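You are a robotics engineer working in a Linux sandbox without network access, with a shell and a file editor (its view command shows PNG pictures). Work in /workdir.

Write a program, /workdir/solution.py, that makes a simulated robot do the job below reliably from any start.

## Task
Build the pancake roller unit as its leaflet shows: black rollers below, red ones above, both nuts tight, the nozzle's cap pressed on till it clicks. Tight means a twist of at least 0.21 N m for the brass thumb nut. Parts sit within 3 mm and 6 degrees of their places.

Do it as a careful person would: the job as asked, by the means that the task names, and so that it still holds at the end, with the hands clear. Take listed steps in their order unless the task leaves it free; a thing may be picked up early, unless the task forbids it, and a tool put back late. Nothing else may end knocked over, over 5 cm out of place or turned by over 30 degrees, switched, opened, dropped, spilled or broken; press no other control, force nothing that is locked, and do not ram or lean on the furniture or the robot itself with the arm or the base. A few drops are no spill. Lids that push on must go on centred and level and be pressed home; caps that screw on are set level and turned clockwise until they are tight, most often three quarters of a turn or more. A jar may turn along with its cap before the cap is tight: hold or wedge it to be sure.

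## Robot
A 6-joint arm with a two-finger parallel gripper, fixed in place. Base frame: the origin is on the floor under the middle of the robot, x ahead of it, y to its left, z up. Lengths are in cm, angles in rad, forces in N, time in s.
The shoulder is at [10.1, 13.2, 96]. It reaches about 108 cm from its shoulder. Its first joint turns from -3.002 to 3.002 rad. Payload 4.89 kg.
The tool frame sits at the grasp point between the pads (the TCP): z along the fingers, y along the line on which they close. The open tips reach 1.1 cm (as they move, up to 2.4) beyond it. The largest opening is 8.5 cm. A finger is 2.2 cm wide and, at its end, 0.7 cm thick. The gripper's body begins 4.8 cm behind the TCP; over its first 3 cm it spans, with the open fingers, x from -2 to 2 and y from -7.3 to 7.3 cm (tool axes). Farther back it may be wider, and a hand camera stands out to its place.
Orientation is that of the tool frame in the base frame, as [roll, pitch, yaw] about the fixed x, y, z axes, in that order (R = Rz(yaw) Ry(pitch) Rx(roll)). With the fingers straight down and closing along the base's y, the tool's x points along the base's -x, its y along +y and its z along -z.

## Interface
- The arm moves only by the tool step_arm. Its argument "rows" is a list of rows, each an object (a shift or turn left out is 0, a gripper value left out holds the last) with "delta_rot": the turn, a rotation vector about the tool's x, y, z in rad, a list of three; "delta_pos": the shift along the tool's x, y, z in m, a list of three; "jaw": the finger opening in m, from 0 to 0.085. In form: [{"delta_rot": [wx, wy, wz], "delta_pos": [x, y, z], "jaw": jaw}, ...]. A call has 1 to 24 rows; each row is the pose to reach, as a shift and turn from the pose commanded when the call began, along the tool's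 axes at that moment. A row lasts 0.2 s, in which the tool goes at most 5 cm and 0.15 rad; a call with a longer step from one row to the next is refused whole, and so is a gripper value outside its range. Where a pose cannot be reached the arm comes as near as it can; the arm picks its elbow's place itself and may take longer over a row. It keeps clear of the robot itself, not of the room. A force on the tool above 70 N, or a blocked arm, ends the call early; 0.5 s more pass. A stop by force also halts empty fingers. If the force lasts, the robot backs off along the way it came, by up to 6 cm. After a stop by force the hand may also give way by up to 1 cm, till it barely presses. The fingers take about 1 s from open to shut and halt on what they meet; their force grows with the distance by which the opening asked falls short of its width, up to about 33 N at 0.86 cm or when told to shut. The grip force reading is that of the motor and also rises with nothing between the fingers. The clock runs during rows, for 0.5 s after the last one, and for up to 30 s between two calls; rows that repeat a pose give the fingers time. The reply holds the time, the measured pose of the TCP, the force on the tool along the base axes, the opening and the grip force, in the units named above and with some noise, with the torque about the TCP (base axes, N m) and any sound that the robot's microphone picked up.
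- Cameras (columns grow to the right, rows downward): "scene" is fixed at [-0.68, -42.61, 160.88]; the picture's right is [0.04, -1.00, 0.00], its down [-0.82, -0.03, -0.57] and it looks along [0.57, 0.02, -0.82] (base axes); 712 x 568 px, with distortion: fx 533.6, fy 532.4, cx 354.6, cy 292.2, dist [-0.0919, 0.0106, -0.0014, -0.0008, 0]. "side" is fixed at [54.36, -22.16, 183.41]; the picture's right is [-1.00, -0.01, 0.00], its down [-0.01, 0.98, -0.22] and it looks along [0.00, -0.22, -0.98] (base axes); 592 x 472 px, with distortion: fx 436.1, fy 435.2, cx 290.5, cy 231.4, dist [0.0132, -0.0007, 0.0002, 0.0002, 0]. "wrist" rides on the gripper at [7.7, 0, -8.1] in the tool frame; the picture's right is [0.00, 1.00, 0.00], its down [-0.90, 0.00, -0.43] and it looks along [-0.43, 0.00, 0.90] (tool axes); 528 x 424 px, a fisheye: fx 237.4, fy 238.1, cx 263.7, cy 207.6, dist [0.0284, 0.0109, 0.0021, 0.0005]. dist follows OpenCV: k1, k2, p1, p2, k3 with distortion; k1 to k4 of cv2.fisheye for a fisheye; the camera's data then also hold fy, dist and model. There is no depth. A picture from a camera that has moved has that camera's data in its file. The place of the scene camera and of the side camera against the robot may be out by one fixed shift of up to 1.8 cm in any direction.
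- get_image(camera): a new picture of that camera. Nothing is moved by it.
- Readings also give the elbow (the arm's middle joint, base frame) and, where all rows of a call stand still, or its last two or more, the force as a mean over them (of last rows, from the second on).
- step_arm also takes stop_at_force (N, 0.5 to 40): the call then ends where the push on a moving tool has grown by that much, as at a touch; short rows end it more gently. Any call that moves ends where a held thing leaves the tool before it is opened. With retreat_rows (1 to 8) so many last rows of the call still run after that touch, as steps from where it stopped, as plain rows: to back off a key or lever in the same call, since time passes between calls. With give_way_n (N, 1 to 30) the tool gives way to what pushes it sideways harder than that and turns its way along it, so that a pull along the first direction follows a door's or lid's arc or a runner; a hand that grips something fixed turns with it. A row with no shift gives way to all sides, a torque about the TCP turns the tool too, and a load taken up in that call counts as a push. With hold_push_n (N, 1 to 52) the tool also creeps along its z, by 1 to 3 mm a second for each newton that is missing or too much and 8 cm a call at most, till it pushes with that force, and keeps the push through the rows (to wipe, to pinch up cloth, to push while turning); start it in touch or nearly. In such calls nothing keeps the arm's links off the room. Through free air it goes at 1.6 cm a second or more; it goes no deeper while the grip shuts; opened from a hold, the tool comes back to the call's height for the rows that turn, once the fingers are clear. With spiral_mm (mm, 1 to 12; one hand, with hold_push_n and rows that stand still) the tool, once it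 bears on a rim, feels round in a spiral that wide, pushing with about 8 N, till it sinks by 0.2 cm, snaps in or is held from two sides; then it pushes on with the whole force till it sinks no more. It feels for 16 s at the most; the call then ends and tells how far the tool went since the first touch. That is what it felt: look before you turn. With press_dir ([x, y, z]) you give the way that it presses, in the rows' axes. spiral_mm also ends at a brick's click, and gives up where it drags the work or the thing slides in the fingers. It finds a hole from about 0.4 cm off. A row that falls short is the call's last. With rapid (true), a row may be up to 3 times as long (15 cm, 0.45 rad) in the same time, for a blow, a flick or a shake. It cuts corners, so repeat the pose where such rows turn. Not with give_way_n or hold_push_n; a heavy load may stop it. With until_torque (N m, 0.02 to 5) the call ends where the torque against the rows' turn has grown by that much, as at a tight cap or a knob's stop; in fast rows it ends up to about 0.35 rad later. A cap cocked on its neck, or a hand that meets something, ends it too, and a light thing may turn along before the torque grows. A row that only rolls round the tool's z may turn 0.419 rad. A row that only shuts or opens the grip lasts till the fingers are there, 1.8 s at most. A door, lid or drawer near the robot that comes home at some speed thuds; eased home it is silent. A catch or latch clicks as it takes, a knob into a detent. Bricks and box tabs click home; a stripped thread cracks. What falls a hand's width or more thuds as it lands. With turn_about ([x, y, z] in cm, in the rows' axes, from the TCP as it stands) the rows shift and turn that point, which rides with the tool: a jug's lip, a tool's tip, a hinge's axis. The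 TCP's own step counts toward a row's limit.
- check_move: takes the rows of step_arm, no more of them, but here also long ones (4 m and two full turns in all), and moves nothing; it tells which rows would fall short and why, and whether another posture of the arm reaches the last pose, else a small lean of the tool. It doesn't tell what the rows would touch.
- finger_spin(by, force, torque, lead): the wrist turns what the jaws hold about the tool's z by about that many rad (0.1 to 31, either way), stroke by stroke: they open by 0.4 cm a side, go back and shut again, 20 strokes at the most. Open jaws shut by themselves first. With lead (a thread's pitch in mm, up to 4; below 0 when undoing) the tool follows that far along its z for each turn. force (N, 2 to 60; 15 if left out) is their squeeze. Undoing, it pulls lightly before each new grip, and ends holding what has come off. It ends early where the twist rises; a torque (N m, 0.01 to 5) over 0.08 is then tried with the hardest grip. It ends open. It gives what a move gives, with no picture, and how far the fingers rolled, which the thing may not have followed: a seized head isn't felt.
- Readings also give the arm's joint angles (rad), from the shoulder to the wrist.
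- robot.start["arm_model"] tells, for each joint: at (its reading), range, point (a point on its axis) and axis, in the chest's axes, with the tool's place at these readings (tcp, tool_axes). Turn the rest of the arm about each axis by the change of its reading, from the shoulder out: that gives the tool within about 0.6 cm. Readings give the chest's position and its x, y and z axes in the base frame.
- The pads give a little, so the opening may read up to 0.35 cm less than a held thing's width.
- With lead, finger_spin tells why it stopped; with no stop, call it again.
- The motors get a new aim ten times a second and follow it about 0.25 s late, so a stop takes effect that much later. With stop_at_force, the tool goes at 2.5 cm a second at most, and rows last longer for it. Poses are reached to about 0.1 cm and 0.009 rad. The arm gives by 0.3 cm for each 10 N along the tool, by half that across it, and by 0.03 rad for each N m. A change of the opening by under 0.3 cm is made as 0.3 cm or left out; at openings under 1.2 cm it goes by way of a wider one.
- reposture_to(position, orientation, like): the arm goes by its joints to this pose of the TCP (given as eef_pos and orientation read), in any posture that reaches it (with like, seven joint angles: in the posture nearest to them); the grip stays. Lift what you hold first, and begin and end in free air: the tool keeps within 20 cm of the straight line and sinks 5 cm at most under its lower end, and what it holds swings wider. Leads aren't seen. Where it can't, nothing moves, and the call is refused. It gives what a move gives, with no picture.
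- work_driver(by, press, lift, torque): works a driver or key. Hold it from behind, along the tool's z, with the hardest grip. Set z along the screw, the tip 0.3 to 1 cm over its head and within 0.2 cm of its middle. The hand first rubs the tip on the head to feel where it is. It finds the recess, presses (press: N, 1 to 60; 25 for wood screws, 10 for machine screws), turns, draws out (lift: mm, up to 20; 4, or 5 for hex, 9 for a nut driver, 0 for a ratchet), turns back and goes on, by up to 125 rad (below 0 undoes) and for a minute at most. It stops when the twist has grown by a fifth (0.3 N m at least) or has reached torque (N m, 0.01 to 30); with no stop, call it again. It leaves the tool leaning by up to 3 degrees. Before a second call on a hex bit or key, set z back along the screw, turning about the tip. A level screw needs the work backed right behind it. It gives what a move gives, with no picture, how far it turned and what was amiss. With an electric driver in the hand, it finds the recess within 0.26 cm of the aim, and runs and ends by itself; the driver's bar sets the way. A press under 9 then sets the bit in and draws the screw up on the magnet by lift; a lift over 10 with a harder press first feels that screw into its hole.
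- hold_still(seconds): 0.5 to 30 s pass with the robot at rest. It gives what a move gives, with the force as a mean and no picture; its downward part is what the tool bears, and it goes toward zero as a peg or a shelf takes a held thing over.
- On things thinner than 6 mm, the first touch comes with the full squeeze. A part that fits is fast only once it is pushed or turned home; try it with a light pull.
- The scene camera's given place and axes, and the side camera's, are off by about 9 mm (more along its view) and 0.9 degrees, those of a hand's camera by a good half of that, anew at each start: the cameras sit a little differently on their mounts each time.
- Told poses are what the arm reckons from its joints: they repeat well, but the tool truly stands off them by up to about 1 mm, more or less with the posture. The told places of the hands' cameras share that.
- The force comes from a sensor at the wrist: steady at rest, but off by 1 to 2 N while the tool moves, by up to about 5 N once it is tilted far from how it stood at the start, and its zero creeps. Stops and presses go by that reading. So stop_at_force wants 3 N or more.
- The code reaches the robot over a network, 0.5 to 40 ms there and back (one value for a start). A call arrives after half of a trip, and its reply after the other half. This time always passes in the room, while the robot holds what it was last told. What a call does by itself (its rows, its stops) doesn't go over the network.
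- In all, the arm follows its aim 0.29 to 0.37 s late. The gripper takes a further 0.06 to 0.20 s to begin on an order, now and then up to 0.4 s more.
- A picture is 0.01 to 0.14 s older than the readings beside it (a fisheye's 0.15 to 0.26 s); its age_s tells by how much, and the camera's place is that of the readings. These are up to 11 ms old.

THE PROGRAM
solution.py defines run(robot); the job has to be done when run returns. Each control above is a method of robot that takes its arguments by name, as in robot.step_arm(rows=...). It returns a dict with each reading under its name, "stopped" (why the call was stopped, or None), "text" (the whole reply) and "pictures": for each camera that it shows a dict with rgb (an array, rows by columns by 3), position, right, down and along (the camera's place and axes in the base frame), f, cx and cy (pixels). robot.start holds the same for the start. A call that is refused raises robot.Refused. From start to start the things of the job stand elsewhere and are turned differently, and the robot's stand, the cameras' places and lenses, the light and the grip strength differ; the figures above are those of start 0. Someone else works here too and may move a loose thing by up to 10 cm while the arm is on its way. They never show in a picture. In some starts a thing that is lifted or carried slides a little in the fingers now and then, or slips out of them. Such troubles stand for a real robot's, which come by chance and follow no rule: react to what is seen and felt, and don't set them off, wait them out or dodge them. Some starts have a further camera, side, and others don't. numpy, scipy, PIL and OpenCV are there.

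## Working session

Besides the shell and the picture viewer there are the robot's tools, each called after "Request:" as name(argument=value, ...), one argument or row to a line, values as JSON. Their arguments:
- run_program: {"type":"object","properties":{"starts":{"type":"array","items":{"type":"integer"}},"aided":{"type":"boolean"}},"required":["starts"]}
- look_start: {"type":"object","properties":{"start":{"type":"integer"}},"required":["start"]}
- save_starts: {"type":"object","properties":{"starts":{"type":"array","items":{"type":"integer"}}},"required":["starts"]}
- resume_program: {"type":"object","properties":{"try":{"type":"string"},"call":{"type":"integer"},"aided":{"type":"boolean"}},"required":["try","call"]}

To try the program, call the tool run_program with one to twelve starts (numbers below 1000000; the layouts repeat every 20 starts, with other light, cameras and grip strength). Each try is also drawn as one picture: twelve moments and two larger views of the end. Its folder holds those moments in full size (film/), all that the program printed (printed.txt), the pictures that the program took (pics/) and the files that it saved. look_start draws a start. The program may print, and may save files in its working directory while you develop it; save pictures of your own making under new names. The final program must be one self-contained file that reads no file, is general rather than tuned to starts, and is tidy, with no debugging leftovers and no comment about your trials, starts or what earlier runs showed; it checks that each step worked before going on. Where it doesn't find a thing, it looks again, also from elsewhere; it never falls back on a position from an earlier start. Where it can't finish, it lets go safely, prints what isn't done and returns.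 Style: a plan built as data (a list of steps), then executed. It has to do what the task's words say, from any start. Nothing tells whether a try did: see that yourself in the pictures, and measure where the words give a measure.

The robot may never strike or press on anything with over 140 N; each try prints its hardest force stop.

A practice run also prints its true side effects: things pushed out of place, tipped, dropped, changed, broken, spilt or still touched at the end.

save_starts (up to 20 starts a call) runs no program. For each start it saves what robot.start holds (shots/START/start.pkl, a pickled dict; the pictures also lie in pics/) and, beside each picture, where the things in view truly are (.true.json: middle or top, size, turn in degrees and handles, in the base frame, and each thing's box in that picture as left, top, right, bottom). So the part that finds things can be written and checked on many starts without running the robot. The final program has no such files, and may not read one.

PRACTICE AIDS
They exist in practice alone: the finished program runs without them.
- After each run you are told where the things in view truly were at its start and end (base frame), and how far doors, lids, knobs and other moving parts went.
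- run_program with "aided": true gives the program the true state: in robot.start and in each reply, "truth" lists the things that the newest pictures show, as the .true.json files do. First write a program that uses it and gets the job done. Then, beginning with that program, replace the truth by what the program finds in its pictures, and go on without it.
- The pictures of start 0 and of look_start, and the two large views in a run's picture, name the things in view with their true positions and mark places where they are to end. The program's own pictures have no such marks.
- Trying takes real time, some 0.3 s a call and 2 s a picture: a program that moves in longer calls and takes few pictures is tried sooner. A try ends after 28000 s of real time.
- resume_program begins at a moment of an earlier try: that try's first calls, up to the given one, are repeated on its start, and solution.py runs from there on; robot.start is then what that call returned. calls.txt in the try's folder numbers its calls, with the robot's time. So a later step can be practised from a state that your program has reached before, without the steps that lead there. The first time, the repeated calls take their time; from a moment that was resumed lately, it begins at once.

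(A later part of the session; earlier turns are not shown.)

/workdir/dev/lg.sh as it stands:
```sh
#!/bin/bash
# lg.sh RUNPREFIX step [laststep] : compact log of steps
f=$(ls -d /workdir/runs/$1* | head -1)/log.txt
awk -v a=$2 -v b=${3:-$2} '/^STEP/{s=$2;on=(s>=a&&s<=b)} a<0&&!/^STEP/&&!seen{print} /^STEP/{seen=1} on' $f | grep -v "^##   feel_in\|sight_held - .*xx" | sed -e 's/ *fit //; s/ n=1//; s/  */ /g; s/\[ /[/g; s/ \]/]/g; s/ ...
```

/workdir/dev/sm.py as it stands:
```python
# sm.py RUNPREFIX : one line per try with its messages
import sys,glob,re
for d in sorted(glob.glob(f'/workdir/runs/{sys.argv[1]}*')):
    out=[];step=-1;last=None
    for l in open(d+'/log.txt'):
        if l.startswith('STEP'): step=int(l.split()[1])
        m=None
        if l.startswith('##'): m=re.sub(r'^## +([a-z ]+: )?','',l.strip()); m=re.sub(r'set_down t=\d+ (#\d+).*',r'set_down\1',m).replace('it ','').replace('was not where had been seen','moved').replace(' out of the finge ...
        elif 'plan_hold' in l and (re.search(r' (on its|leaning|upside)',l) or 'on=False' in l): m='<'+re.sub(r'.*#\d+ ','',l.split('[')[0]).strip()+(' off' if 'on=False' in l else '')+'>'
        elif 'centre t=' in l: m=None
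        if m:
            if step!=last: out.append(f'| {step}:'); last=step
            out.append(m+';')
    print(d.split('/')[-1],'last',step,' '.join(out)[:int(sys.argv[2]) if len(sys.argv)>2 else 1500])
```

Request:
run_program(
  starts=[72,78,82,86,89,91,92,93,95,96],
)

```text
start 72: the program ran to its end; ended at 1231 s after 392 calls; force stops 0; side effects: none; picture: runs/039_start72/film.png
truly, at the start (base frame, cm): roller frame middle [68.2, -41.4, 80.6], turned -135.0 degrees; crumb pan middle [75.5, -17.3, 74.9], turned -129.0 degrees; black roller middle [97.2, -21.0, 76.5], turned -128.0 degrees; black roller middle [89.6, -30.8, 76.5], turned -128.0 degrees; red roller middle [85.7, -35.6, 76.5], turned -128.0 degrees; red roller middle [93.4, -25.9, 76.5], turned -128.0 degrees; blue spacer middle [60.3, -22.6, 75.6], turned 82.0 degrees; blue spacer middle [48.9, -55.8, 75.6], turned 148.0 degrees; blue spacer middle [53.7, -53.6, 75.6], turned 37.0 degrees; blue spacer middle [37.8, -53.7, 75.6], turned 59.0 degrees; yellow wiper middle [43.3, -45.3, 75.3], turned -61.0 degrees; keeper bar middle [52.7, -67.2, 74.5], turned -128.0 degrees; keeper bar middle [61.7, -70.6, 74.5], turned -129.0 degrees; white bridge middle [37.3, -63.5, 74.5], turned 57.0 degrees; batter nozzle middle [58.1, -32.9, 76.4], turned 115.0 degrees; brass thumb nut middle [63.4, -57.0, 74.8], turned -111.0 degrees
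truly, at the end (base frame, cm): roller frame middle [68.2, -41.4, 80.6], turned -135.0 degrees; crumb pan middle [68.3, -41.4, 75.9], turned -135.0 degrees; black roller middle [64.9, -44.8, 79.0], turned -135.0 degrees; black roller middle [71.7, -38.0, 79.0], turned -135.0 degrees; red roller middle [71.6, -38.1, 83.2], turned -135.0 degrees; red roller middle [64.9, -44.7, 83.2], turned -135.0 degrees; blue spacer middle [67.3, -33.6, 81.1], turned -135.0 degrees; blue spacer middle [60.4, -40.3, 81.1], turned 45.0 degrees; blue spacer middle [69.3, -49.2, 81.1], turned -135.0 degrees; blue spacer middle [76.0, -42.4, 81.1], turned -135.0 degrees; yellow wiper middle [63.0, -46.7, 82.3], turned 45.0 degrees; keeper bar middle [63.9, -37.0, 84.3], turned 45.0 degrees; keeper bar middle [72.7, -45.7, 84.3], turned 45.0 degrees; white bridge middle [68.2, -41.4, 85.3], turned 45.0 degrees; batter nozzle middle [68.3, -41.4, 86.0], turned -34.0 degrees; brass thumb nut middle [63.9, -37.0, 86.6], turned 138.0 degrees

start 78: the program ran to its end; ended at 1374 s after 463 calls; force stops 0; side effects: none; picture: runs/039_start78/film.png
truly, at the start (base frame, cm): roller frame middle [57.9, -35.4, 80.6], turned -30.0 degrees; crumb pan middle [69.0, -3.3, 74.9], turned 52.0 degrees; black roller middle [91.0, -10.0, 76.5], turned -138.0 degrees; black roller middle [81.7, -18.3, 76.5], turned -138.0 degrees; red roller middle [77.1, -22.4, 76.5], turned -138.0 degrees; red roller middle [86.4, -14.1, 76.5], turned -138.0 degrees; blue spacer middle [31.7, -31.7, 75.6], turned 16.0 degrees; blue spacer middle [34.4, -46.9, 75.6], turned -103.0 degrees; blue spacer middle [29.0, -35.5, 75.6], turned 55.0 degrees; blue spacer middle [20.2, -45.6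, 75.6], turned -124.0 degrees; yellow wiper middle [30.7, -39.0, 75.3], turned -42.0 degrees; keeper bar middle [52.9, -62.1, 74.5], turned -167.0 degrees; keeper bar middle [36.8, -63.4, 74.5], turned 137.0 degrees; white bridge middle [41.0, -52.0, 74.5], turned -33.0 degrees; batter nozzle middle [40.2, -19.0, 76.4], turned -34.0 degrees; brass thumb nut middle [49.5, -17.6, 74.8], turned 5.0 degrees
truly, at the end (base frame, cm): roller frame middle [57.9, -35.4, 80.6], turned -30.0 degrees; crumb pan middle [57.9, -35.4, 75.9], turned -30.0 degrees; black roller middle [62.1, -37.8, 79.0], turned 150.0 degrees; black roller middle [53.8, -33.0, 79.0], turned 150.0 degrees; red roller middle [53.7, -33.0, 83.2], turned 150.0 degrees; red roller middle [62.0, -37.8, 83.2], turned 150.0 degrees; blue spacer middle [50.6, -38.3, 81.1], turned 150.0 degrees; blue spacer middle [65.1, -32.4, 81.1], turned -30.0 degrees; blue spacer middle [56.8, -27.6, 81.1], turned 150.0 degrees; blue spacer middle [59.0, -43.2, 81.1], turned -30.0 degrees; yellow wiper middle [64.3, -39.1, 82.3], turned -30.0 degrees; keeper bar middle [61.1, -30.0, 84.3], turned 150.0 degrees; keeper bar middle [54.8, -40.8, 84.3], turned 150.0 degrees; white bridge middle [57.8, -35.4, 85.3], turned -30.0 degrees; batter nozzle middle [57.8, -35.5, 86.0], turned -107.0 degrees; brass thumb nut middle [61.0, -30.0, 86.6], turned -5.0 degrees

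start 82: the program ran to its end; ended at 1491 s after 508 calls; force stops 0; side effects: none; picture: runs/039_start82/film.png
truly, at the start (base frame, cm): roller frame middle [68.2, -41.4, 80.6], turned -135.0 degrees; crumb pan middle [77.3, -14.0, 74.9], turned -138.0 degrees; black roller middle [95.5, -18.8, 76.5], turned -116.0 degrees; black roller middle [90.0, -29.9, 76.5], turned -116.0 degrees; red roller middle [87.3, -35.5, 76.5], turned -116.0 degrees; red roller middle [92.8, -24.3, 76.5], turned -116.0 degrees; blue spacer middle [51.2, -43.3, 75.6], turned 6.0 degrees; blue spacer middle [44.4, -46.0, 75.6], turned 151.0 degrees; blue spacer middle [38.3, -48.2, 75.6], turned -116.0 degrees; blue spacer middle [45.8, -61.4, 75.6], turned 72.0 degrees; yellow wiper middle [51.5, -54.1, 75.3], turned -75.0 degrees; keeper bar middle [54.0, -64.1, 74.5], turned -135.0 degrees; keeper bar middle [60.9, -71.6, 74.5], turned 68.0 degrees; white bridge middle [38.0, -62.8, 74.5], turned 30.0 degrees; batter nozzle middle [77.0, -57.4, 76.4], turned -112.0 degrees; brass thumb nut middle [81.1, -48.6, 74.8], turned 76.0 degrees
truly, at the end (base frame, cm): roller frame middle [68.2, -41.4, 80.6], turned -135.0 degrees; crumb pan middle [68.2, -41.3, 75.9], turned -135.0 degrees; black roller middle [64.8, -44.7, 79.0], turned -135.0 degrees; black roller middle [71.6, -38.0, 79.0], turned -135.0 degrees; red roller middle [71.7, -38.0, 83.2], turned -136.0 degrees; red roller middle [64.9, -44.7, 83.2], turned -135.0 degrees; blue spacer middle [60.5, -40.4, 81.1], turned -135.0 degrees; blue spacer middle [76.0, -42.4, 81.1], turned -135.0 degrees; blue spacer middle [67.3, -33.6, 81.1], turned 45.0 degrees; blue spacer middle [69.3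, -49.1, 81.1], turned -135.0 degrees; yellow wiper middle [63.0, -46.6, 82.3], turned -135.0 degrees; keeper bar middle [63.9, -37.0, 84.3], turned 45.0 degrees; keeper bar middle [72.6, -45.7, 84.3], turned -135.0 degrees; white bridge middle [68.2, -41.5, 85.3], turned 45.0 degrees; batter nozzle middle [68.2, -41.4, 86.0], turned -157.0 degrees; brass thumb nut middle [72.6, -45.7, 86.6], turned -169.0 degrees

start 86: the program ran to its end; ended at 1121 s after 361 calls; force stops 0; side effects: none; picture: runs/039_start86/film.png
truly, at the start (base frame, cm): roller frame middle [67.8, -40.6, 80.6], turned -134.0 degrees; crumb pan middle [79.3, -11.7, 74.9], turned -128.0 degrees; black roller middle [98.0, -21.8, 76.5], turned -131.0 degrees; black roller middle [89.9, -31.2, 76.5], turned -131.0 degrees; red roller middle [85.8, -35.8, 76.5], turned -131.0 degrees; red roller middle [94.0, -26.5, 76.5], turned -131.0 degrees; blue spacer middle [53.8, -46.6, 75.6], turned -109.0 degrees; blue spacer middle [45.4, -42.6, 75.6], turned -81.0 degrees; blue spacer middle [37.1, -50.6, 75.6], turned -13.0 degrees; blue spacer middle [45.9, -74.2, 75.6], turned -132.0 degrees; yellow wiper middle [34.5, -60.8, 75.3], turned 37.0 degrees; keeper bar middle [53.6, -61.8, 74.5], turned -128.0 degrees; keeper bar middle [69.2, -78.7, 74.5], turned -54.0 degrees; white bridge middle [47.0, -56.9, 74.5], turned -27.0 degrees; batter nozzle middle [79.9, -48.2, 76.4], turned -89.0 degrees; brass thumb nut middle [58.4, -29.5, 74.8], turned 167.0 degrees
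truly, at the end (base frame, cm): roller frame middle [67.8, -40.6, 80.6], turned -134.0 degrees; crumb pan middle [67.7, -40.7, 75.9], turned -134.0 degrees; black roller middle [64.4, -44.0, 79.0], turned -134.0 degrees; black roller middle [71.2, -37.2, 79.0], turned -134.0 degrees; red roller middle [71.2, -37.2, 83.2], turned -134.0 degrees; red roller middle [64.5, -44.2, 83.2], turned -134.0 degrees; blue spacer middle [60.0, -39.8, 81.1], turned -134.0 degrees; blue spacer middle [66.7, -32.9, 81.1], turned 46.0 degrees; blue spacer middle [75.6, -41.5, 81.1], turned 46.0 degrees; blue spacer middle [69.0, -48.5, 81.1], turned -134.0 degrees; yellow wiper middle [62.6, -46.0, 82.3], turned 46.0 degrees; keeper bar middle [63.4, -36.3, 84.3], turned 46.0 degrees; keeper bar middle [72.3, -45.0, 84.3], turned 46.0 degrees; white bridge middle [67.9, -40.6, 85.3], turned 46.0 degrees; batter nozzle middle [67.9, -40.8, 86.0], turned -76.0 degrees; brass thumb nut middle [72.3, -45.0, 86.6], turned 148.0 degrees

start 89: the program ran to its end; ended at 1120 s after 358 calls; force stops 0; side effects: none; picture: runs/039_start89/film.png
truly, at the start (base frame, cm): roller frame middle [70.6, -43.8, 80.6], turned 49.0 degrees; crumb pan middle [79.7, -13.4, 74.9], turned -138.0 degrees; black roller middle [100.5, -22.0, 76.5], turned -146.0 degrees; black roller middle [90.1, -28.8, 76.5], turned -146.0 degrees; red roller middle [84.9, -32.2, 76.5], turned -146.0 degrees; red roller middle [95.3, -25.4, 76.5], turned -146.0 degrees; blue spacer middle [56.0, -41.7, 75.6], turned 34.0 degrees; blue spacer middle [38.3, -61.5, 75.6], turned -63.0 degrees; blue spacer middle [32.1, -57.2, 75.6], turned 28.0 degrees; blue spacer middle [43.7, -40.9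, 75.6], turned -58.0 degrees; yellow wiper middle [43.8, -53.2, 75.3], turned -20.0 degrees; keeper bar middle [52.9, -64.0, 74.5], turned -135.0 degrees; keeper bar middle [60.0, -70.7, 74.5], turned -137.0 degrees; white bridge middle [52.7, -56.1, 74.5], turned -46.0 degrees; batter nozzle middle [34.0, -48.3, 76.4], turned 133.0 degrees; brass thumb nut middle [66.3, -26.7, 74.8], turned 107.0 degrees
truly, at the end (base frame, cm): roller frame middle [70.6, -43.8, 80.6], turned 49.0 degrees; crumb pan middle [70.5, -43.8, 75.9], turned -131.0 degrees; black roller middle [73.6, -40.2, 79.0], turned -131.0 degrees; black roller middle [67.5, -47.4, 79.0], turned -131.0 degrees; red roller middle [67.5, -47.4, 83.2], turned -131.0 degrees; red roller middle [73.7, -40.1, 83.2], turned -131.0 degrees; blue spacer middle [78.4, -44.2, 81.1], turned -130.0 degrees; blue spacer middle [69.0, -36.1, 81.1], turned 49.0 degrees; blue spacer middle [62.7, -43.4, 81.1], turned 49.0 degrees; blue spacer middle [72.1, -51.5, 81.1], turned -131.0 degrees; yellow wiper middle [75.5, -38.2, 82.3], turned 49.0 degrees; keeper bar middle [75.3, -47.8, 84.3], turned -131.0 degrees; keeper bar middle [65.9, -39.8, 84.3], turned -131.0 degrees; white bridge middle [70.5, -43.9, 85.3], turned 49.0 degrees; batter nozzle middle [70.6, -43.8, 86.0], turned 168.0 degrees; brass thumb nut middle [65.9, -39.7, 86.6], turned 57.0 degrees

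start 91: the program ran to its end; ended at 1156 s after 363 calls; force stops 0; side effects: none; picture: runs/039_start91/film.png
truly, at the start (base frame, cm): roller frame middle [63.0, -42.8, 80.6], turned -141.0 degrees; crumb pan middle [72.0, -13.6, 74.9], turned -139.0 degrees; black roller middle [91.2, -17.5, 76.5], turned -135.0 degrees; black roller middle [82.4, -26.2, 76.5], turned -135.0 degrees; red roller middle [78.0, -30.6, 76.5], turned -135.0 degrees; red roller middle [86.8, -21.9, 76.5], turned -135.0 degrees; blue spacer middle [38.4, -42.9, 75.6], turned -53.0 degrees; blue spacer middle [57.6, -58.7, 75.6], turned -26.0 degrees; blue spacer middle [51.7, -52.1, 75.6], turned -41.0 degrees; blue spacer middle [24.6, -59.5, 75.6], turned -70.0 degrees; yellow wiper middle [32.9, -53.7, 75.3], turned -46.0 degrees; keeper bar middle [44.5, -66.3, 74.5], turned 35.0 degrees; keeper bar middle [49.8, -70.2, 74.5], turned -138.0 degrees; white bridge middle [40.1, -58.2, 74.5], turned -56.0 degrees; batter nozzle middle [64.0, -59.5, 76.4], turned 19.0 degrees; brass thumb nut middle [61.0, -23.5, 74.8], turned 30.0 degrees
truly, at the end (base frame, cm): roller frame middle [63.0, -42.8, 80.6], turned -141.0 degrees; crumb pan middle [63.0, -42.8, 75.9], turned -141.0 degrees; black roller middle [59.3, -45.7, 79.0], turned -141.0 degrees; black roller middle [66.8, -39.7, 79.0], turned -141.0 degrees; red roller middle [66.7, -39.8, 83.2], turned -141.0 degrees; red roller middle [59.3, -45.9, 83.2], turned -141.0 degrees; blue spacer middle [62.9, -35.0, 81.1], turned 39.0 degrees; blue spacer middle [63.2, -50.7, 81.1], turned 39.0 degrees; blue spacer middle [55.4, -41.0, 81.1], turned -141.0 degrees; blue spacer middle [70.6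, -44.6, 81.1], turned 39.0 degrees; yellow wiper middle [57.2, -47.4, 82.3], turned 39.0 degrees; keeper bar middle [59.1, -37.9, 84.3], turned -141.0 degrees; keeper bar middle [66.9, -47.5, 84.3], turned 39.0 degrees; white bridge middle [63.0, -42.8, 85.3], turned 39.0 degrees; batter nozzle middle [63.1, -42.8, 86.0], turned -2.0 degrees; brass thumb nut middle [66.9, -47.6, 86.6], turned -2.0 degrees

start 92: the program ran to its end; ended at 1176 s after 363 calls; force stops 0; side effects: none; picture: runs/039_start92/film.png
truly, at the start (base frame, cm): roller frame middle [68.2, -41.4, 80.6], turned -135.0 degrees; crumb pan middle [75.5, -17.3, 74.9], turned -129.0 degrees; black roller middle [97.2, -21.0, 76.5], turned -128.0 degrees; black roller middle [89.6, -30.8, 76.5], turned -128.0 degrees; red roller middle [85.7, -35.6, 76.5], turned -128.0 degrees; red roller middle [93.4, -25.9, 76.5], turned -128.0 degrees; blue spacer middle [60.3, -22.6, 75.6], turned 82.0 degrees; blue spacer middle [48.9, -55.8, 75.6], turned 148.0 degrees; blue spacer middle [53.7, -53.6, 75.6], turned 37.0 degrees; blue spacer middle [37.8, -53.7, 75.6], turned 59.0 degrees; yellow wiper middle [43.3, -45.3, 75.3], turned -61.0 degrees; keeper bar middle [52.6, -67.2, 74.5], turned -128.0 degrees; keeper bar middle [61.7, -70.6, 74.5], turned -129.0 degrees; white bridge middle [37.3, -63.5, 74.5], turned 57.0 degrees; batter nozzle middle [58.1, -32.9, 76.4], turned 115.0 degrees; brass thumb nut middle [63.4, -57.0, 74.8], turned -111.0 degrees
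truly, at the end (base frame, cm): roller frame middle [68.2, -41.4, 80.6], turned -135.0 degrees; crumb pan middle [68.2, -41.4, 75.9], turned -135.0 degrees; black roller middle [64.8, -44.7, 79.0], turned -135.0 degrees; black roller middle [71.6, -38.0, 79.0], turned -135.0 degrees; red roller middle [71.7, -37.9, 83.2], turned -135.0 degrees; red roller middle [64.8, -44.7, 83.2], turned -136.0 degrees; blue spacer middle [67.3, -33.6, 81.1], turned -135.0 degrees; blue spacer middle [60.4, -40.4, 81.1], turned 45.0 degrees; blue spacer middle [69.1, -49.1, 81.1], turned 45.0 degrees; blue spacer middle [76.0, -42.4, 81.1], turned -135.0 degrees; yellow wiper middle [63.0, -46.7, 82.3], turned 45.0 degrees; keeper bar middle [64.0, -37.0, 84.3], turned 45.0 degrees; keeper bar middle [72.6, -45.8, 84.3], turned 45.0 degrees; white bridge middle [68.2, -41.4, 85.3], turned 45.0 degrees; batter nozzle middle [68.2, -41.6, 86.0], turned -34.0 degrees; brass thumb nut middle [63.9, -37.0, 86.6], turned 164.0 degrees

start 93: the program ran to its end; ended at 1218 s after 384 calls; force stops 0; side effects: none; picture: runs/039_start93/film.png
truly, at the start (base frame, cm): roller frame middle [59.1, -48.3, 80.6], turned -136.0 degrees; crumb pan middle [70.9, -18.8, 74.9], turned -127.0 degrees; black roller middle [90.3, -29.9, 76.5], turned -150.0 degrees; black roller middle [79.5, -36.1, 76.5], turned -150.0 degrees; red roller middle [74.1, -39.2, 76.5], turned -150.0 degrees; red roller middle [84.9, -33.0, 76.5], turned -150.0 degrees; blue spacer middle [47.1, -66.0, 75.6], turned -55.0 degrees; blue spacer middle [35.1, -53.5, 75.6], turned -42.0 degrees; blue spacer middle [47.8, -61.0, 75.6], turned -85.0 degrees; blue spacer middle [27.6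, -67.4, 75.6], turned 153.0 degrees; yellow wiper middle [38.8, -58.2, 75.3], turned -42.0 degrees; keeper bar middle [46.9, -71.2, 74.5], turned -135.0 degrees; keeper bar middle [54.9, -84.1, 74.5], turned 88.0 degrees; white bridge middle [38.0, -67.1, 74.5], turned -39.0 degrees; batter nozzle middle [44.3, -40.4, 76.4], turned 138.0 degrees; brass thumb nut middle [52.4, -37.0, 74.8], turned -122.0 degrees
truly, at the end (base frame, cm): roller frame middle [59.1, -48.3, 80.6], turned -136.0 degrees; crumb pan middle [59.1, -48.3, 75.9], turned -136.0 degrees; black roller middle [55.6, -51.6, 79.0], turned -135.0 degrees; black roller middle [62.5, -45.0, 79.0], turned -135.0 degrees; red roller middle [62.6, -44.9, 83.2], turned -136.0 degrees; red roller middle [55.6, -51.7, 83.2], turned -136.0 degrees; blue spacer middle [59.9, -56.1, 81.1], turned -136.0 degrees; blue spacer middle [58.1, -40.5, 81.1], turned -136.0 degrees; blue spacer middle [51.3, -47.3, 81.1], turned -135.0 degrees; blue spacer middle [66.8, -49.3, 81.1], turned 44.0 degrees; yellow wiper middle [53.8, -53.6, 82.3], turned 45.0 degrees; keeper bar middle [54.7, -43.9, 84.3], turned -136.0 degrees; keeper bar middle [63.4, -52.7, 84.3], turned 44.0 degrees; white bridge middle [59.0, -48.4, 85.3], turned 45.0 degrees; batter nozzle middle [59.0, -48.4, 86.0], turned 153.0 degrees; brass thumb nut middle [54.7, -43.9, 86.6], turned -167.0 degrees

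start 95: the program ran to its end; ended at 1520 s after 488 calls; force stops 0; side effects: none; picture: runs/039_start95/film.png
truly, at the start (base frame, cm): roller frame middle [61.4, -45.1, 80.6], turned 49.0 degrees; crumb pan middle [74.6, -10.4, 74.9], turned -139.0 degrees; black roller middle [86.8, -20.3, 76.5], turned -133.0 degrees; black roller middle [78.3, -29.3, 76.5], turned -133.0 degrees; red roller middle [74.0, -33.8, 76.5], turned -133.0 degrees; red roller middle [82.5, -24.8, 76.5], turned -133.0 degrees; blue spacer middle [58.4, -32.0, 75.6], turned -150.0 degrees; blue spacer middle [31.1, -64.0, 75.6], turned 116.0 degrees; blue spacer middle [24.1, -59.1, 75.6], turned -19.0 degrees; blue spacer middle [41.2, -64.5, 75.6], turned 54.0 degrees; yellow wiper middle [33.2, -50.4, 75.3], turned -67.0 degrees; keeper bar middle [46.9, -64.1, 74.5], turned -135.0 degrees; keeper bar middle [48.2, -71.6, 74.5], turned 60.0 degrees; white bridge middle [41.4, -57.8, 74.5], turned 138.0 degrees; batter nozzle middle [55.2, -21.8, 76.4], turned -39.0 degrees; brass thumb nut middle [40.4, -40.6, 74.8], turned 92.0 degrees
truly, at the end (base frame, cm): roller frame middle [61.4, -45.1, 80.6], turned 49.0 degrees; crumb pan middle [61.4, -45.1, 75.9], turned -131.0 degrees; black roller middle [64.6, -41.5, 79.0], turned -131.0 degrees; black roller middle [58.3, -48.8, 79.0], turned -131.0 degrees; red roller middle [58.4, -48.8, 83.2], turned -131.0 degrees; red roller middle [64.5, -41.6, 83.2], turned -131.0 degrees; blue spacer middle [59.8, -37.5, 81.1], turned -131.0 degrees; blue spacer middle [53.7, -44.7, 81.1], turned 49.0 degrees; blue spacer middle [62.9, -52.8, 81.1], turned -132.0 degrees; blue spacer middle [69.2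, -45.6, 81.1], turned 49.0 degrees; yellow wiper middle [66.3, -39.5, 82.3], turned 49.0 degrees; keeper bar middle [66.1, -49.2, 84.3], turned -131.0 degrees; keeper bar middle [56.7, -41.2, 84.3], turned 49.0 degrees; white bridge middle [61.4, -45.2, 85.3], turned -131.0 degrees; batter nozzle middle [61.5, -45.2, 86.0], turned -34.0 degrees; brass thumb nut middle [66.1, -49.2, 86.6], turned 78.0 degrees

start 96: the program ran to its end; ended at 1151 s after 374 calls; force stops 0; side effects: none; picture: runs/039_start96/film.png
truly, at the start (base frame, cm): roller frame middle [64.8, -31.4, 80.6], turned -139.0 degrees; crumb pan middle [76.0, -4.0, 74.9], turned -133.0 degrees; black roller middle [92.5, -9.9, 76.5], turned -129.0 degrees; black roller middle [84.7, -19.6, 76.5], turned -129.0 degrees; red roller middle [80.9, -24.4, 76.5], turned -129.0 degrees; red roller middle [88.6, -14.7, 76.5], turned -129.0 degrees; blue spacer middle [35.6, -40.4, 75.6], turned 93.0 degrees; blue spacer middle [46.9, -33.8, 75.6], turned -4.0 degrees; blue spacer middle [32.9, -45.4, 75.6], turned 138.0 degrees; blue spacer middle [28.2, -47.1, 75.6], turned -179.0 degrees; yellow wiper middle [41.3, -43.6, 75.3], turned -45.0 degrees; keeper bar middle [47.9, -55.8, 74.5], turned -143.0 degrees; keeper bar middle [57.1, -56.8, 74.5], turned -140.0 degrees; white bridge middle [45.9, -46.0, 74.5], turned 139.0 degrees; batter nozzle middle [67.7, 1.3, 76.4], turned -118.0 degrees; brass thumb nut middle [71.2, -46.6, 74.8], turned -90.0 degrees
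truly, at the end (base frame, cm): roller frame middle [64.8, -31.4, 80.6], turned -139.0 degrees; crumb pan middle [64.9, -31.4, 75.9], turned -139.0 degrees; black roller middle [61.2, -34.5, 79.0], turned -139.0 degrees; black roller middle [68.4, -28.3, 79.0], turned -139.0 degrees; red roller middle [68.5, -28.2, 83.2], turned -139.0 degrees; red roller middle [61.2, -34.6, 83.2], turned -139.0 degrees; blue spacer middle [64.5, -23.6, 81.1], turned -139.0 degrees; blue spacer middle [57.1, -29.9, 81.1], turned 41.0 degrees; blue spacer middle [65.2, -39.3, 81.1], turned 41.0 degrees; blue spacer middle [72.5, -33.0, 81.1], turned -140.0 degrees; yellow wiper middle [59.3, -36.3, 82.3], turned 41.0 degrees; keeper bar middle [60.8, -26.7, 84.3], turned 41.0 degrees; keeper bar middle [68.9, -36.1, 84.3], turned 41.0 degrees; white bridge middle [64.7, -31.4, 85.3], turned -139.0 degrees; batter nozzle middle [64.9, -31.4, 86.0], turned -137.0 degrees; brass thumb nut middle [68.9, -36.1, 86.6], turned -140.0 degrees
```

```bash
cd /workdir; python3 dev/sm.py 039 700 | head -80; cat runs/039_start*/printed.txt | head
```

```text
039_start72 last 16 | 2: slipped; | 10: slipped; | 16: <cap off>; set_down#361;
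039_start78 last 16 | 1: sits badly; sits badly; sits badly; sits badly; sits badly; sits badly; sits badly; sits badly;
039_start82 last 16 | 6: moved; does not go in; set_down#186; does not go in; set_down#223; slipped; <spacer on its face>; set_down#253; | 10: slipped; | 11: slipped; slipped;
039_start86 last 16 | 4: slipped;
039_start89 last 16 | 12: the fingers did not close on it;
039_start91 last 16 | 2: slipped;
039_start92 last 16 | 13: slipped;
039_start93 last 16 | 0: moved; | 1: slipped; | 7: slipped;
039_start95 last 16 | 6: <spacer off>; set_down#160; | 9: slipped; <wiper on its side>; set_down#236; <wiper on its end>; set_down#254; | 12: slipped; | 13: slipped; <thumb nut upside down>; set_down#356; | 14: <thumb nut on its side>; set_down#406;
039_start96 last 16 | 5: moved; <spacer on its face>; set_down#149;
```

```bash
cd /workdir; sh dev/lg.sh 039_start78 1 | cut -c1-150 | head -70; echo; sh dev/lg.sh 039_start82 6 | cut -c1-170 | head -90
```

```text
STEP 1 black roller #58 t=188 cpu=205
 plan_hold t=188 #58 black roller [81.7 -18.29] pitch=0.00 off=0.0 open=4.8 on=True
take black roller #61 sup=0.67 d=[-0.07 -0.01 0] r=[0 0 0.1]
 lower t=199 #62 left=-0.03 F=[-0.4, -0.4, 0.3] 
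 set_jaw t=202 #63 open=3.56 g=34.2
held black roller #64 sup=0.67 d=[0.03 0.01 0] r=[0 0 0]
 carry [81.76 -18.33] [(array([70.56, -24.22]), np.float64(7.0))] [53.76 -33.06] cpu=0.6
 lower t=212 #67 left=0.02 F=[-0.7, 0.0, -1.4] 
held black roller #68 sup=0.55 d=[-0.05 0 -0.16] r=[0 0.5 0]
frame #68 sup=0.59 d=[0.01 -0.02 0] r=[0 0 -0.1]
 lower t=220 #71 left=-0.02 F=[-1.0, -0.7, -1.5] 
 set_jaw t=223 #72 open=4.48 g=0.0
frame #74 sup=0.63 d=[-0.03 0.02 -0.01] r=[0 0 0]
inspect black roller #74 sup=0.61 d=[-0.04 -0.02 -0.34] r=[0 1.4 -0.1]
## black roller: it sits badly
 plan_hold t=224 #74 black roller [53.75 -33.07] pitch=-0.02 off=0.0 open=4.8 on=True
 lower t=232 #78 left=0.02 F=[0.0, -0.2, 0.4] 
 set_jaw t=235 #79 open=3.56 g=28.1
held black roller #80 sup=0.36 d=[-0.05 -0.01 0] r=[0 0 -0.1]
 carry [53.77 -33.04] [(array([53.77, -33.04]), np.float64(2.7))] [53.8 -32.93] cpu=0.4
 lower t=244 #82 left=0.03 F=[-0.2, 0.0, -1.5] 
held black roller #83 sup=0.56 d=[0.14 0.03 0.19] r=[0 -1.1 0.2]
frame #83 sup=0.55 d=[-0.04 0 0] r=[0 0 0]
 lower t=252 #86 left=-0.01 F=[-0.4, -0.1, -1.4] 
 set_jaw t=255 #87 open=4.48 g=0.0
frame #89 sup=0.60 d=[0.02 0.01 0] r=[0 0 0]
inspect black roller #89 sup=0.70 d=[-0.1 -0.02 -0.34] r=[0 1.5 0]
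## black roller: it sits badly
 plan_hold t=256 #89 black roller [53.71 -33.11] pitch=-0.03 off=0.0 open=4.8 on=True
 lower t=264 #93 left=-0.01 F=[-0.6, 0.0, 0.3] 
 set_jaw t=267 #94 open=3.52 g=27.5
held black roller #95 sup=0.38 d=[0 0 0.19] r=[0 -0.4 0]
 carry [53.73 -33.07] [(array([53.73, -33.07]), np.float64(3.0))] [53.75 -33.] cpu=0.3
 lower t=276 #97 left=0.03 F=[-0.8, -0.3, -1.2] 
held black roller #98 sup=0.59 d=[0.04 0.01 -0.03] r=[0 -0.8 0]
frame #98 sup=0.56 d=[0 -0.02 0] r=[0 0 -0.1]
 lower t=284 #101 left=0.03 F=[-0.6, 0.2, -1.6] 
 set_jaw t=286 #102 open=4.44 g=0.1
frame #104 sup=0.60 d=[0 0.02 0] r=[0 0 0]
inspect black roller #104 sup=0.68 d=[-0.06 -0.04 -0.34] r=[0 1.3 -0.1]
## black roller: it sits badly
 plan_hold t=288 #104 black roller [53.74 -33.09] pitch=-0.02 off=0.0 open=4.8 on=True
 lower t=295 #108 left=0.02 F=[-0.5, 0.1, 0.3] 
 set_jaw t=297 #109 open=3.52 g=34.1
held black roller #110 sup=0.40 d=[0 0.01 0.17] r=[0 0.2 0]
 carry [53.75 -33.06] [(array([53.75, -33.06]), np.float64(2.9))] [53.74 -33.05] cpu=0.3
 lower t=306 #112 left=0.03 F=[-0.2, -0.2, -1.6] 
held black roller #113 sup=0.49 d=[0 -0.02 0] r=[0 0 -0.1]
frame #113 sup=0.55 d=[0.05 -0.02 0] r=[0 0 -0.1]
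 lower t=314 #116 left=0.08 F=[-0.5, 0.3, 1.2] 
 set_jaw t=316 #117 open=4.44 g=0.0
frame #119 sup=0.63 d=[-0.03 0 0] r=[0 0 0.1]
inspect black roller #119 sup=0.66 d=[0 -0.04 -0.33] r=[0 1.4 -0.2]
## black roller: it sits badly
 plan_hold t=318 #119 black roller [53.78 -33.07] pitch=-0.02 off=0.0 open=4.8 on=True
 lower t=326 #123 left=-0.07 F=[-0.1, 0.0, 0.6] 
 set_jaw t=328 #124 open=3.52 g=28.4
held black roller #125 sup=0.33 d=[-0.05 0.01 0] r=[0 0 0.1]
 carry [53.79 -33.03] [(array([53.79, -33.03]), np.float64(2.8))] [53.76 -33.04] cpu=0.5
 lower t=338 #127 left=0.02 F=[-0.4, 0.2, -1.2] 
held black roller #128 sup=0.56 d=[0.09 0 0.15] r=[0 -0.9 0]
frame #128 sup=0.57 d=[-0.03 0.01 0] r=[0 0 0]
 lower t=346 #131 left=0.01 F=[-0.6, 0.4, -1.6] 
 set_jaw t=348 #132 open=4.48 g=0.1
frame #134 sup=0.61 d=[0.01 0.02 0] r=[0 0 0]
inspect black roller #134 sup=0.67 d=[-0.08 -0.03 -0.36] r=[0 1.4 -0.3]
## black roller: it sits badly
 plan_hold t=350 #134 black roller [53.72 -33.1] pitch=-0.03 off=0.0 open=4.8 on=True
 lower t=358 #138 left=-0.00 F=[-0.7, -0.1, 0.1] 
 set_jaw t=361 #139 open=3.52 g=27.6

STEP 6 spacer #139 t=356 cpu=231
 plan_hold t=356 #139 spacer [45.78 -61.36] pitch=-0.00 off=0.0 open=3.1 on=True
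take spacer #142 sup=0.00 d=[0.06 -0.05 0] r=[0 0 0]
## spacer: it was not where it had been seen
search_near wiper #145 n=4 sup=0.91 d=[0 0.02 0] r=[0 0 0.2]
search_near bridge #145 n=4 sup=0.98 d=[0 0.01 0] r=[0 0 0.1]
search_near keeper bar #145 n=4 sup=0.90 d=[0.03 0.02 0] r=[0 0 -0.1]
 find spacer [(0, 2.45, [50.6, -58.3, 74.0])]
 plan_hold t=376 #151 spacer [50.55 -58.34] pitch=0.15 off=-0.4 open=3.1 on=True
take spacer #153 sup=0.59 d=[0.04 -0.01 0] r=[0 0 1.2]
 lower t=390 #154 left=0.02 F=[0.4, 0.1, 0.4] 
 set_jaw t=392 #155 open=1.68 g=33.9
held spacer #156 sup=0.49 d=[-0.02 -0.05 0] r=[0 0 0]
 carry [50.48 -58.65] [(array([57.85, -54.95]), np.float64(5.5))] [68.91 -49.4] cpu=0.7
 lower t=401 #159 left=0.05 F=[0.3, 0.1, 0.4] 
held spacer #160 sup=0.57 d=[-0.02 0.04 0] r=[0 0 0]
frame #160 sup=0.70 d=[0.01 -0.02 0] r=[0 0 0.1]
 lower t=404 #162 left=3.93 F=[1.3, 0.3, 0.4] stop=True
 ! 163 step_arm  2: it sank and bears again, or is held from two sidesNone [69.1, -49.31, 87.31] 1.68 
 press t=411 #163 F=[-0.3, 0.5, 1.2]  2: it sank and bears again, or is held from two sides
held spacer #165 sup=0.52 d=[0.04 -0.01 0.01] r=[0 0 0]
frame #165 sup=0.74 d=[-0.01 0.01 0] r=[0 0 -0.1]
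 lower t=416 #167 left=3.98 F=[1.0, 0.7, 0.5] stop=True
 ! 168 step_arm  2: it sank and bears again, or is held from two sidesNone [69.01, -49.22, 87.28] 1.68 
 press t=423 #168 F=[0.6, 0.1, 0.2]  2: it sank and bears again, or is held from two sides
held spacer #170 sup=0.54 d=[-0.03 -0.03 0] r=[0 0 0]
frame #170 sup=0.71 d=[0.02 0.02 0.01] r=[0 0 0.1]
 lower t=427 #172 left=3.51 F=[2.4, 1.4, 0.7] stop=True
 ! 173 step_arm  2: it sank and bears again, or is held from two sidesNone [69.2, -49.3, 87.29] 1.68 
 press t=434 #173 F=[0.1, -0.1, 1.0]  2: it sank and bears again, or is held from two sides
held spacer #175 sup=0.51 d=[-0.02 0.03 0] r=[0 0 0]
frame #175 sup=0.71 d=[0.02 -0.01 0] r=[0 0 -0.1]
 lower t=438 #177 left=3.85 F=[1.8, 1.3, 0.2] stop=True
 ! 178 step_arm  2: it sank and bears again, or is held from two sidesNone [69.03, -49.32, 87.27] 1.68 
 press t=444 #178 F=[1.7, 0.2, 0.6]  2: it sank and bears again, or is held from two sides
## spacer: it does not go in
 carry [69.03 -49.32] [(array([69.03, -49.32]), np.float64(10.4))] [76.5 -19.45] cpu=1.7
held spacer #182 sup=0.45 d=[-0.02 -0.01 0] r=[0 0 0]
 lower t=458 #183 left=0.02 F=[0.4, 0.2, -0.2] 
 lower t=462 #184 left=0.48 F=[0.6, 0.5, 0.0] stop=True
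 set_jaw t=464 #185 open=2.48 g=0.0
 set_jaw t=466 #186 open=3.08 g=0.1
## set_down t=466 #186 [76.18 -19.43 73.95]
 plan_hold t=466 #186 spacer [76.19 -19.43] pitch=0.00 off=0.0 open=3.1 on=True
take spacer #189 sup=0.50 d=[-0.13 0.03 0] r=[0 0 -0.5]
 lower t=474 #190 left=-0.03 F=[0.0, 0.0, -0.2] 
 set_jaw t=477 #191 open=1.73 g=35.1
held spacer #192 sup=0.50 d=[0.13 0 0.15] r=[0 -0.4 0]
 carry [76.32 -19.46] [(array([74.87, -25.42]), np.float64(5.5))] [69.09 -49.29] cpu=1.9
 lower t=491 #196 left=0.04 F=[0.3, 0.3, -0.4] 
held spacer #197 sup=0.56 d=[0.01 -0.04 0] r=[0 0 -0.1]
frame #197 sup=0.74 d=[-0.02 0.01 0] r=[0 0 -0.1]
 lower t=495 #199 left=4.00 F=[0.7, 1.1, -0.4] stop=True
 ! 200 step_arm  2: it sank and bears again, or is held from two sidesNone [69.11, -49.18, 87.07] 1.68 
 press t=501 #200 F=[0.8, 0.5, -0.9]  2: it sank and bears again, or is held from two sides
held spacer #202 sup=0.68 d=[0.58 0.01 0.01] r=[0 -4.3 0]
frame #202 sup=0.73 d=[0.02 -0.02 0] r=[0 0 0.1]
 lower t=505 #204 left=4.42 F=[0.3, 0.5, -0.5] stop=True
 ! 205 step_arm  2: it sank and bears again, or is held from two sidesNone [69.36, -48.93, 87.11] 1.68 
 press t=513 #205 F=[0.4, 0.2, -0.1]  2: it sank and bears again, or is held from two sides
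held spacer #207 sup=0.61 d=[0.03 0.03 0] r=[0 0 0.1]
frame #207 sup=0.72 d=[-0.02 0 0] r=[0 0 0]
 lower t=517 #209 left=4.38 F=[0.1, 1.0, -0.2] stop=True
 ! 210 step_arm  2: it sank and bears again, or is held from two sidesNone [69.3, -48.87, 87.13] 1.68 
 press t=526 #210 F=[0.7, 0.6, -0.5]  2: it sank and bears again, or is held from two sides
held spacer #212 sup=0.58 d=[0 -0.01 0] r=[0 0 -0.1]
frame #212 sup=0.72 d=[0 -0.01 -0.01] r=[0 0 0]
 lower t=530 #214 left=4.42 F=[0.4, 0.9, -0.2] stop=True
 ! 215 step_arm  2: it sank and bears again, or is held from two sidesNone [69.3, -48.81, 87.13] 1.68 
 press t=539 #215 F=[0.4, 1.3, 0.3]  2: it sank and bears again, or is held from two sides
## spacer: it does not go in
 carry [69.3 -48.83] [(array([69.3 , -48.83]), np.float64(10.4))] [76.62 -19.4] cpu=1.3
held spacer #219 sup=0.53 d=[-0.05 -0.01 0] r=[0 0 0]
 lower t=553 #220 left=0.02 F=[0.4, 0.3, -0.4] 
 lower t=556 #221 left=0.66 F=[0.1, 0.3, -0.6] stop=True
 set_jaw t=558 #222 open=2.48 g=0.1
 set_jaw t=560 #223 open=3.08 g=0.0
## set_down t=560 #223 [76.18 -19.39 74.15]
 plan_hold t=560 #223 spacer [76.19 -19.4] pitch=0.00 off=0.0 open=3.1 on=True
take spacer #226 sup=0.61 d=[0.12 0.01 0] r=[0 0 0.2]
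 lower t=568 #227 left=0.00 F=[0.2, 0.2, -0.4] 
 set_jaw t=570 #228 open=1.68 g=35.7
held spacer #229 sup=0.49 d=[0.01 -0.02 0] r=[0 0 0]
 ! 230 step_arm  5: the held thing left the toolNone [76.08, -19.57, 83.72] 0.76 
 carry [76.07 -19.41] low [69.12 -49.2] cpu=1.8
## spacer: it slipped out of the fingers
search_near cap #233 n=4 sup=0.86 d=[-0.01 0 0] r=[0 0 0]
 find spacer [(2, 3.48, [74.7, -22.5, 74.0])]
 plan_hold t=587 #239 spacer on its face [74.7 -22.48] pitch=-0.47 off=-1.1 open=3.6 on=True
take spacer on its face #242 sup=0.76 d=[-0.01 0.04 0] r=[0 0 -0.7]
```

```bash
cd /workdir; sh dev/lg.sh 039_start95 13 14 | cut -c1-150 | grep -v -E "lower|set_jaw|frame #" | head -50; echo; sh dev/lg.sh 039_start96 3 5 | cut -c1-150 | grep -v -E "lower|set_jaw|frame #"| head -40
```

```text
STEP 13 thumb nut #329 t=790 cpu=282
 plan_hold t=790 #329 thumb nut [48.74 -23.27] pitch=-0.00 off=0.0 open=4.2 on=True
take thumb nut #331 sup=0.86 d=[0.06 -0.04 0] r=[0 0 0]
held thumb nut #334 sup=0.86 d=[0.06 0.02 0.11] r=[0 0 0]
 ! 335 step_arm  5: the held thing left the toolNone [50.78, -26.22, 80.34] 1.96 
 carry [48.79 -23.31] low [66.17 -49.12] cpu=0.4
## thumb nut: it slipped out of the fingers
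search_near nozzle #338 n=4 sup=0.68 d=[0.01 -0.08 0] r=[0 0 0]
 find thumb nut [(3, 2.91, [51.9, -20.5, 74.0])]
 plan_hold t=822 #344 thumb nut upside down [51.95 -20.54] pitch=-0.47 off=-0.8 open=4.2 on=True
take thumb nut upside down #346 sup=0.62 d=[0.07 -0.05 0] r=[0 0 0]
held thumb nut upside down #349 sup=0.53 d=[0.01 0 0] r=[0 0 0]
 carry [51.3 -20.18] low [66.79 -17.69] cpu=2.2
held thumb nut on its side #352 sup=0.56 d=[-0.19 0 0.14] r=[0 5.7 0]
## set_down t=882 #356 [65.41 -19.04 74.08]
search_near nozzle #360 n=4 sup=0.67 d=[0.06 0.03 0] r=[0 0 0]
 find thumb nut [(1, 2.9, [65.3, -19.0, 74.0])]
 plan_hold t=898 #366 thumb nut [40.35 -40.55] pitch=-0.00 off=0.0 open=4.2 on=True
take thumb nut #368 sup=0.90 d=[0.01 0 0] r=[0 0 0]
held thumb nut #371 sup=0.90 d=[0.01 0 0] r=[0 0 0]
 carry [40.37 -40.55] [(array([45.52, -42.27]), np.float64(5.5))] [66.14 -49.12] cpu=0.4
held thumb nut #375 sup=0.88 d=[0.01 0 0] r=[0 0 0]
inspect thumb nut #380 sup=0.88 d=[0.08 0.02 0] r=[0 0 0]
 ! 387 finger_spin None None [66.07, -49.16, 89.1] 4.16 
 ! 389 finger_spin None None [66.09, -49.16, 88.85] 4.12 
 ! 391 finger_spin the twist at the wrist rose to the torque asked for None [66.11, -49.2, 88.94] 4.12 
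inspect thumb nut #393 sup=0.92 d=[-0.07 0.04 0] r=[0 0 0]
STEP 14 thumb nut #393 t=1133 cpu=363
 plan_hold t=1133 #393 thumb nut on its side [65.27 -19.] pitch=0.96 off=-1.9 open=4.2 on=True
take thumb nut on its side #396 sup=0.70 d=[-0.07 -0.06 0] r=[0 0 -0.3]
held thumb nut on its side #399 sup=0.50 d=[0.01 0 0.01] r=[0 0 0]
 carry [63.86 -20.42] low [64.54 -18.55] cpu=1.3
held thumb nut #402 sup=0.84 d=[0.17 0 0.04] r=[0 1.8 0]
## set_down t=1180 #406 [65.46 -19.08 74.14]
search_near nozzle #409 n=4 sup=0.67 d=[-0.02 -0.01 0] r=[0 0 0]
 find thumb nut [(0, 3.57, [65.6, -19.2, 74.0])]
 plan_hold t=1193 #415 thumb nut [65.61 -19.2] pitch=-0.00 off=0.0 open=4.2 on=True
take thumb nut #417 sup=0.92 d=[0.01 0 0] r=[0 0 0]
held thumb nut #420 sup=0.83 d=[-0.03 -0.01 0] r=[0 0 0]
 carry [65.62 -19.2] [(array([63.85, -23.56]), np.float64(3.5))] [56.76 -40.99] cpu=1.0
held thumb nut #424 sup=0.96 d=[-0.03 0.01 -0.14] r=[0 2.5 0]
inspect thumb nut #429 sup=0.91 d=[0.17 0.02 0] r=[0 0 0]
 ! 436 finger_spin None None [56.76, -41.07, 89.19] 4.16 
 ! 438 finger_spin None None [56.81, -41.08, 89.13] 4.12 
 ! 440 finger_spin the twist at the wrist rose to the torque asked for None [56.72, -41.07, 89.09] 4.12 
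inspect thumb nut #442 sup=0.84 d=[0.02 0.03 0] r=[0 0 0]

STEP 3 spacer #91 t=237 cpu=209
 plan_hold t=237 #91 spacer [35.68 -40.42] pitch=0.00 off=0.0 open=3.1 on=True
take spacer #94 sup=0.87 d=[-0.06 0.01 0] r=[0 0 0]
held spacer #97 sup=0.80 d=[-0.02 -0.03 0] r=[0 0 0]
 carry [35.67 -40.49] [(array([44.33, -35.43]), np.float64(5.5))] [64.54 -23.63] cpu=0.8
held spacer #102 sup=0.89 d=[0 0.02 0] r=[0 0 0.1]
inspect spacer #107 sup=0.87 d=[-0.1 0.06 -0.14] r=[0.2 0.3 -0.8]
STEP 4 spacer #107 t=274 cpu=212
 plan_hold t=274 #107 spacer [28.24 -47.16] pitch=-0.00 off=0.0 open=3.1 on=True
take spacer #111 sup=0.87 d=[0.01 -0.01 0] r=[0 0 -0.5]
held spacer #114 sup=0.80 d=[-0.04 -0.02 0] r=[0.1 0 0]
 carry [28.26 -47.17] [(array([50.37, -40.12]), np.float64(5.5))] [72.48 -33.08] cpu=0.6
held spacer #118 sup=0.88 d=[-0.01 0.03 0] r=[0.1 0 0.1]
inspect spacer #123 sup=0.92 d=[0.08 0.02 0] r=[0 0 -0.2]
STEP 5 spacer #123 t=307 cpu=215
 plan_hold t=307 #123 spacer [32.94 -45.41] pitch=-0.00 off=0.0 open=3.1 on=True
take spacer #126 sup=0.01 d=[-0.02 0.01 0] r=[0 0 -0.3]
## spacer: it was not where it had been seen
search_near wiper #129 n=4 sup=0.90 d=[0 0 0] r=[0 0 0]
search_near bridge #129 n=4 sup=0.93 d=[0 0.02 0] r=[0 0 0]
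 find spacer [(2, 3.4, [38.5, -39.6, 74.0])]
 plan_hold t=328 #135 spacer on its face [38.46 -39.57] pitch=-0.47 off=-1.1 open=3.6 on=True
take spacer on its face #137 sup=0.94 d=[-0.05 -0.02 0] r=[0 0 0.2]
held spacer on its face #140 sup=0.86 d=[-0.01 0.01 -0.01] r=[0 0 0]
 carry [39.11 -38.77] [(array([56.87, -15.43]), np.float64(7.0))] [56.87 -15.43] cpu=5.4
held spacer #145 sup=0.90 d=[-0.01 -0.02 -0.03] r=[0 0 0]
## set_down t=378 #149 [56.84 -17.52 73.92]
 plan_hold t=378 #149 spacer [46.91 -33.81] pitch=0.00 off=0.0 open=3.1 on=True
take spacer #153 sup=0.91 d=[-0.04 -0.01 0] r=[0 0 -0.1]
held spacer #156 sup=0.80 d=[-0.02 -0.02 0] r=[0 0 0]
 carry [46.95 -33.8] [(array([46.95, -33.8]), np.float64(0.0))] [57.17 -29.86] cpu=0.3
held spacer #159 sup=0.92 d=[0 0.02 0] r=[0.1 0 0.1]
inspect spacer #164 sup=0.72 d=[0.03 0.01 0] r=[0 0 0.1]
```

```bash
cd /workdir/dev; cat sc.py | head -30; python3 sc.py 039_start82 4 153 156 160 189 192 197
```

```text
from data import *
import sys
# sc.py RUN zoom call... : wrist pics by call number (nearest get_image at or after), fits overlaid
run=sys.argv[1]; k=float(sys.argv[2]); d=glob.glob(f'/workdir/runs/{run}*')[0]
P={c:v for c,v,s in runpics(run)}
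F=fits(run); ims=[]
for a in sys.argv[3:]:
    c=min(x for x in P if x>=int(a)); v=P[c]
    im=cv2.resize(np.clip(255*(v.rgb/255)**.85,0,255),None,fx=k,fy=k,interpolation=cv2.INTER_CUBIC).clip(0,255).astype(np.uint8)
    f=[f for f in F if f['call']==c and f['kind']]
    if f and not os.environ.get('RAW'):
        e=Edges(v,KN[f[0]['kind']].shape,f[0]['T'],2)
        for p in (v.project(e.points) if e.count else []): cv2.circle(im,tuple((((p+.5)*k-.5)*16).astype(int)),12,(255,0,255),-1,cv2.LINE_AA,4)
    if k>1.6: im=im[int(110*k):int(350*k),int(140*k):int(390*k)].copy()
    cv2.putText(im,str(c),(4,16),0,.6,(255,255,0),2); ims.append(im)
save('/tmp/a.png',[ims[i:i+3] for i in range(0,len(ims),3)])
```

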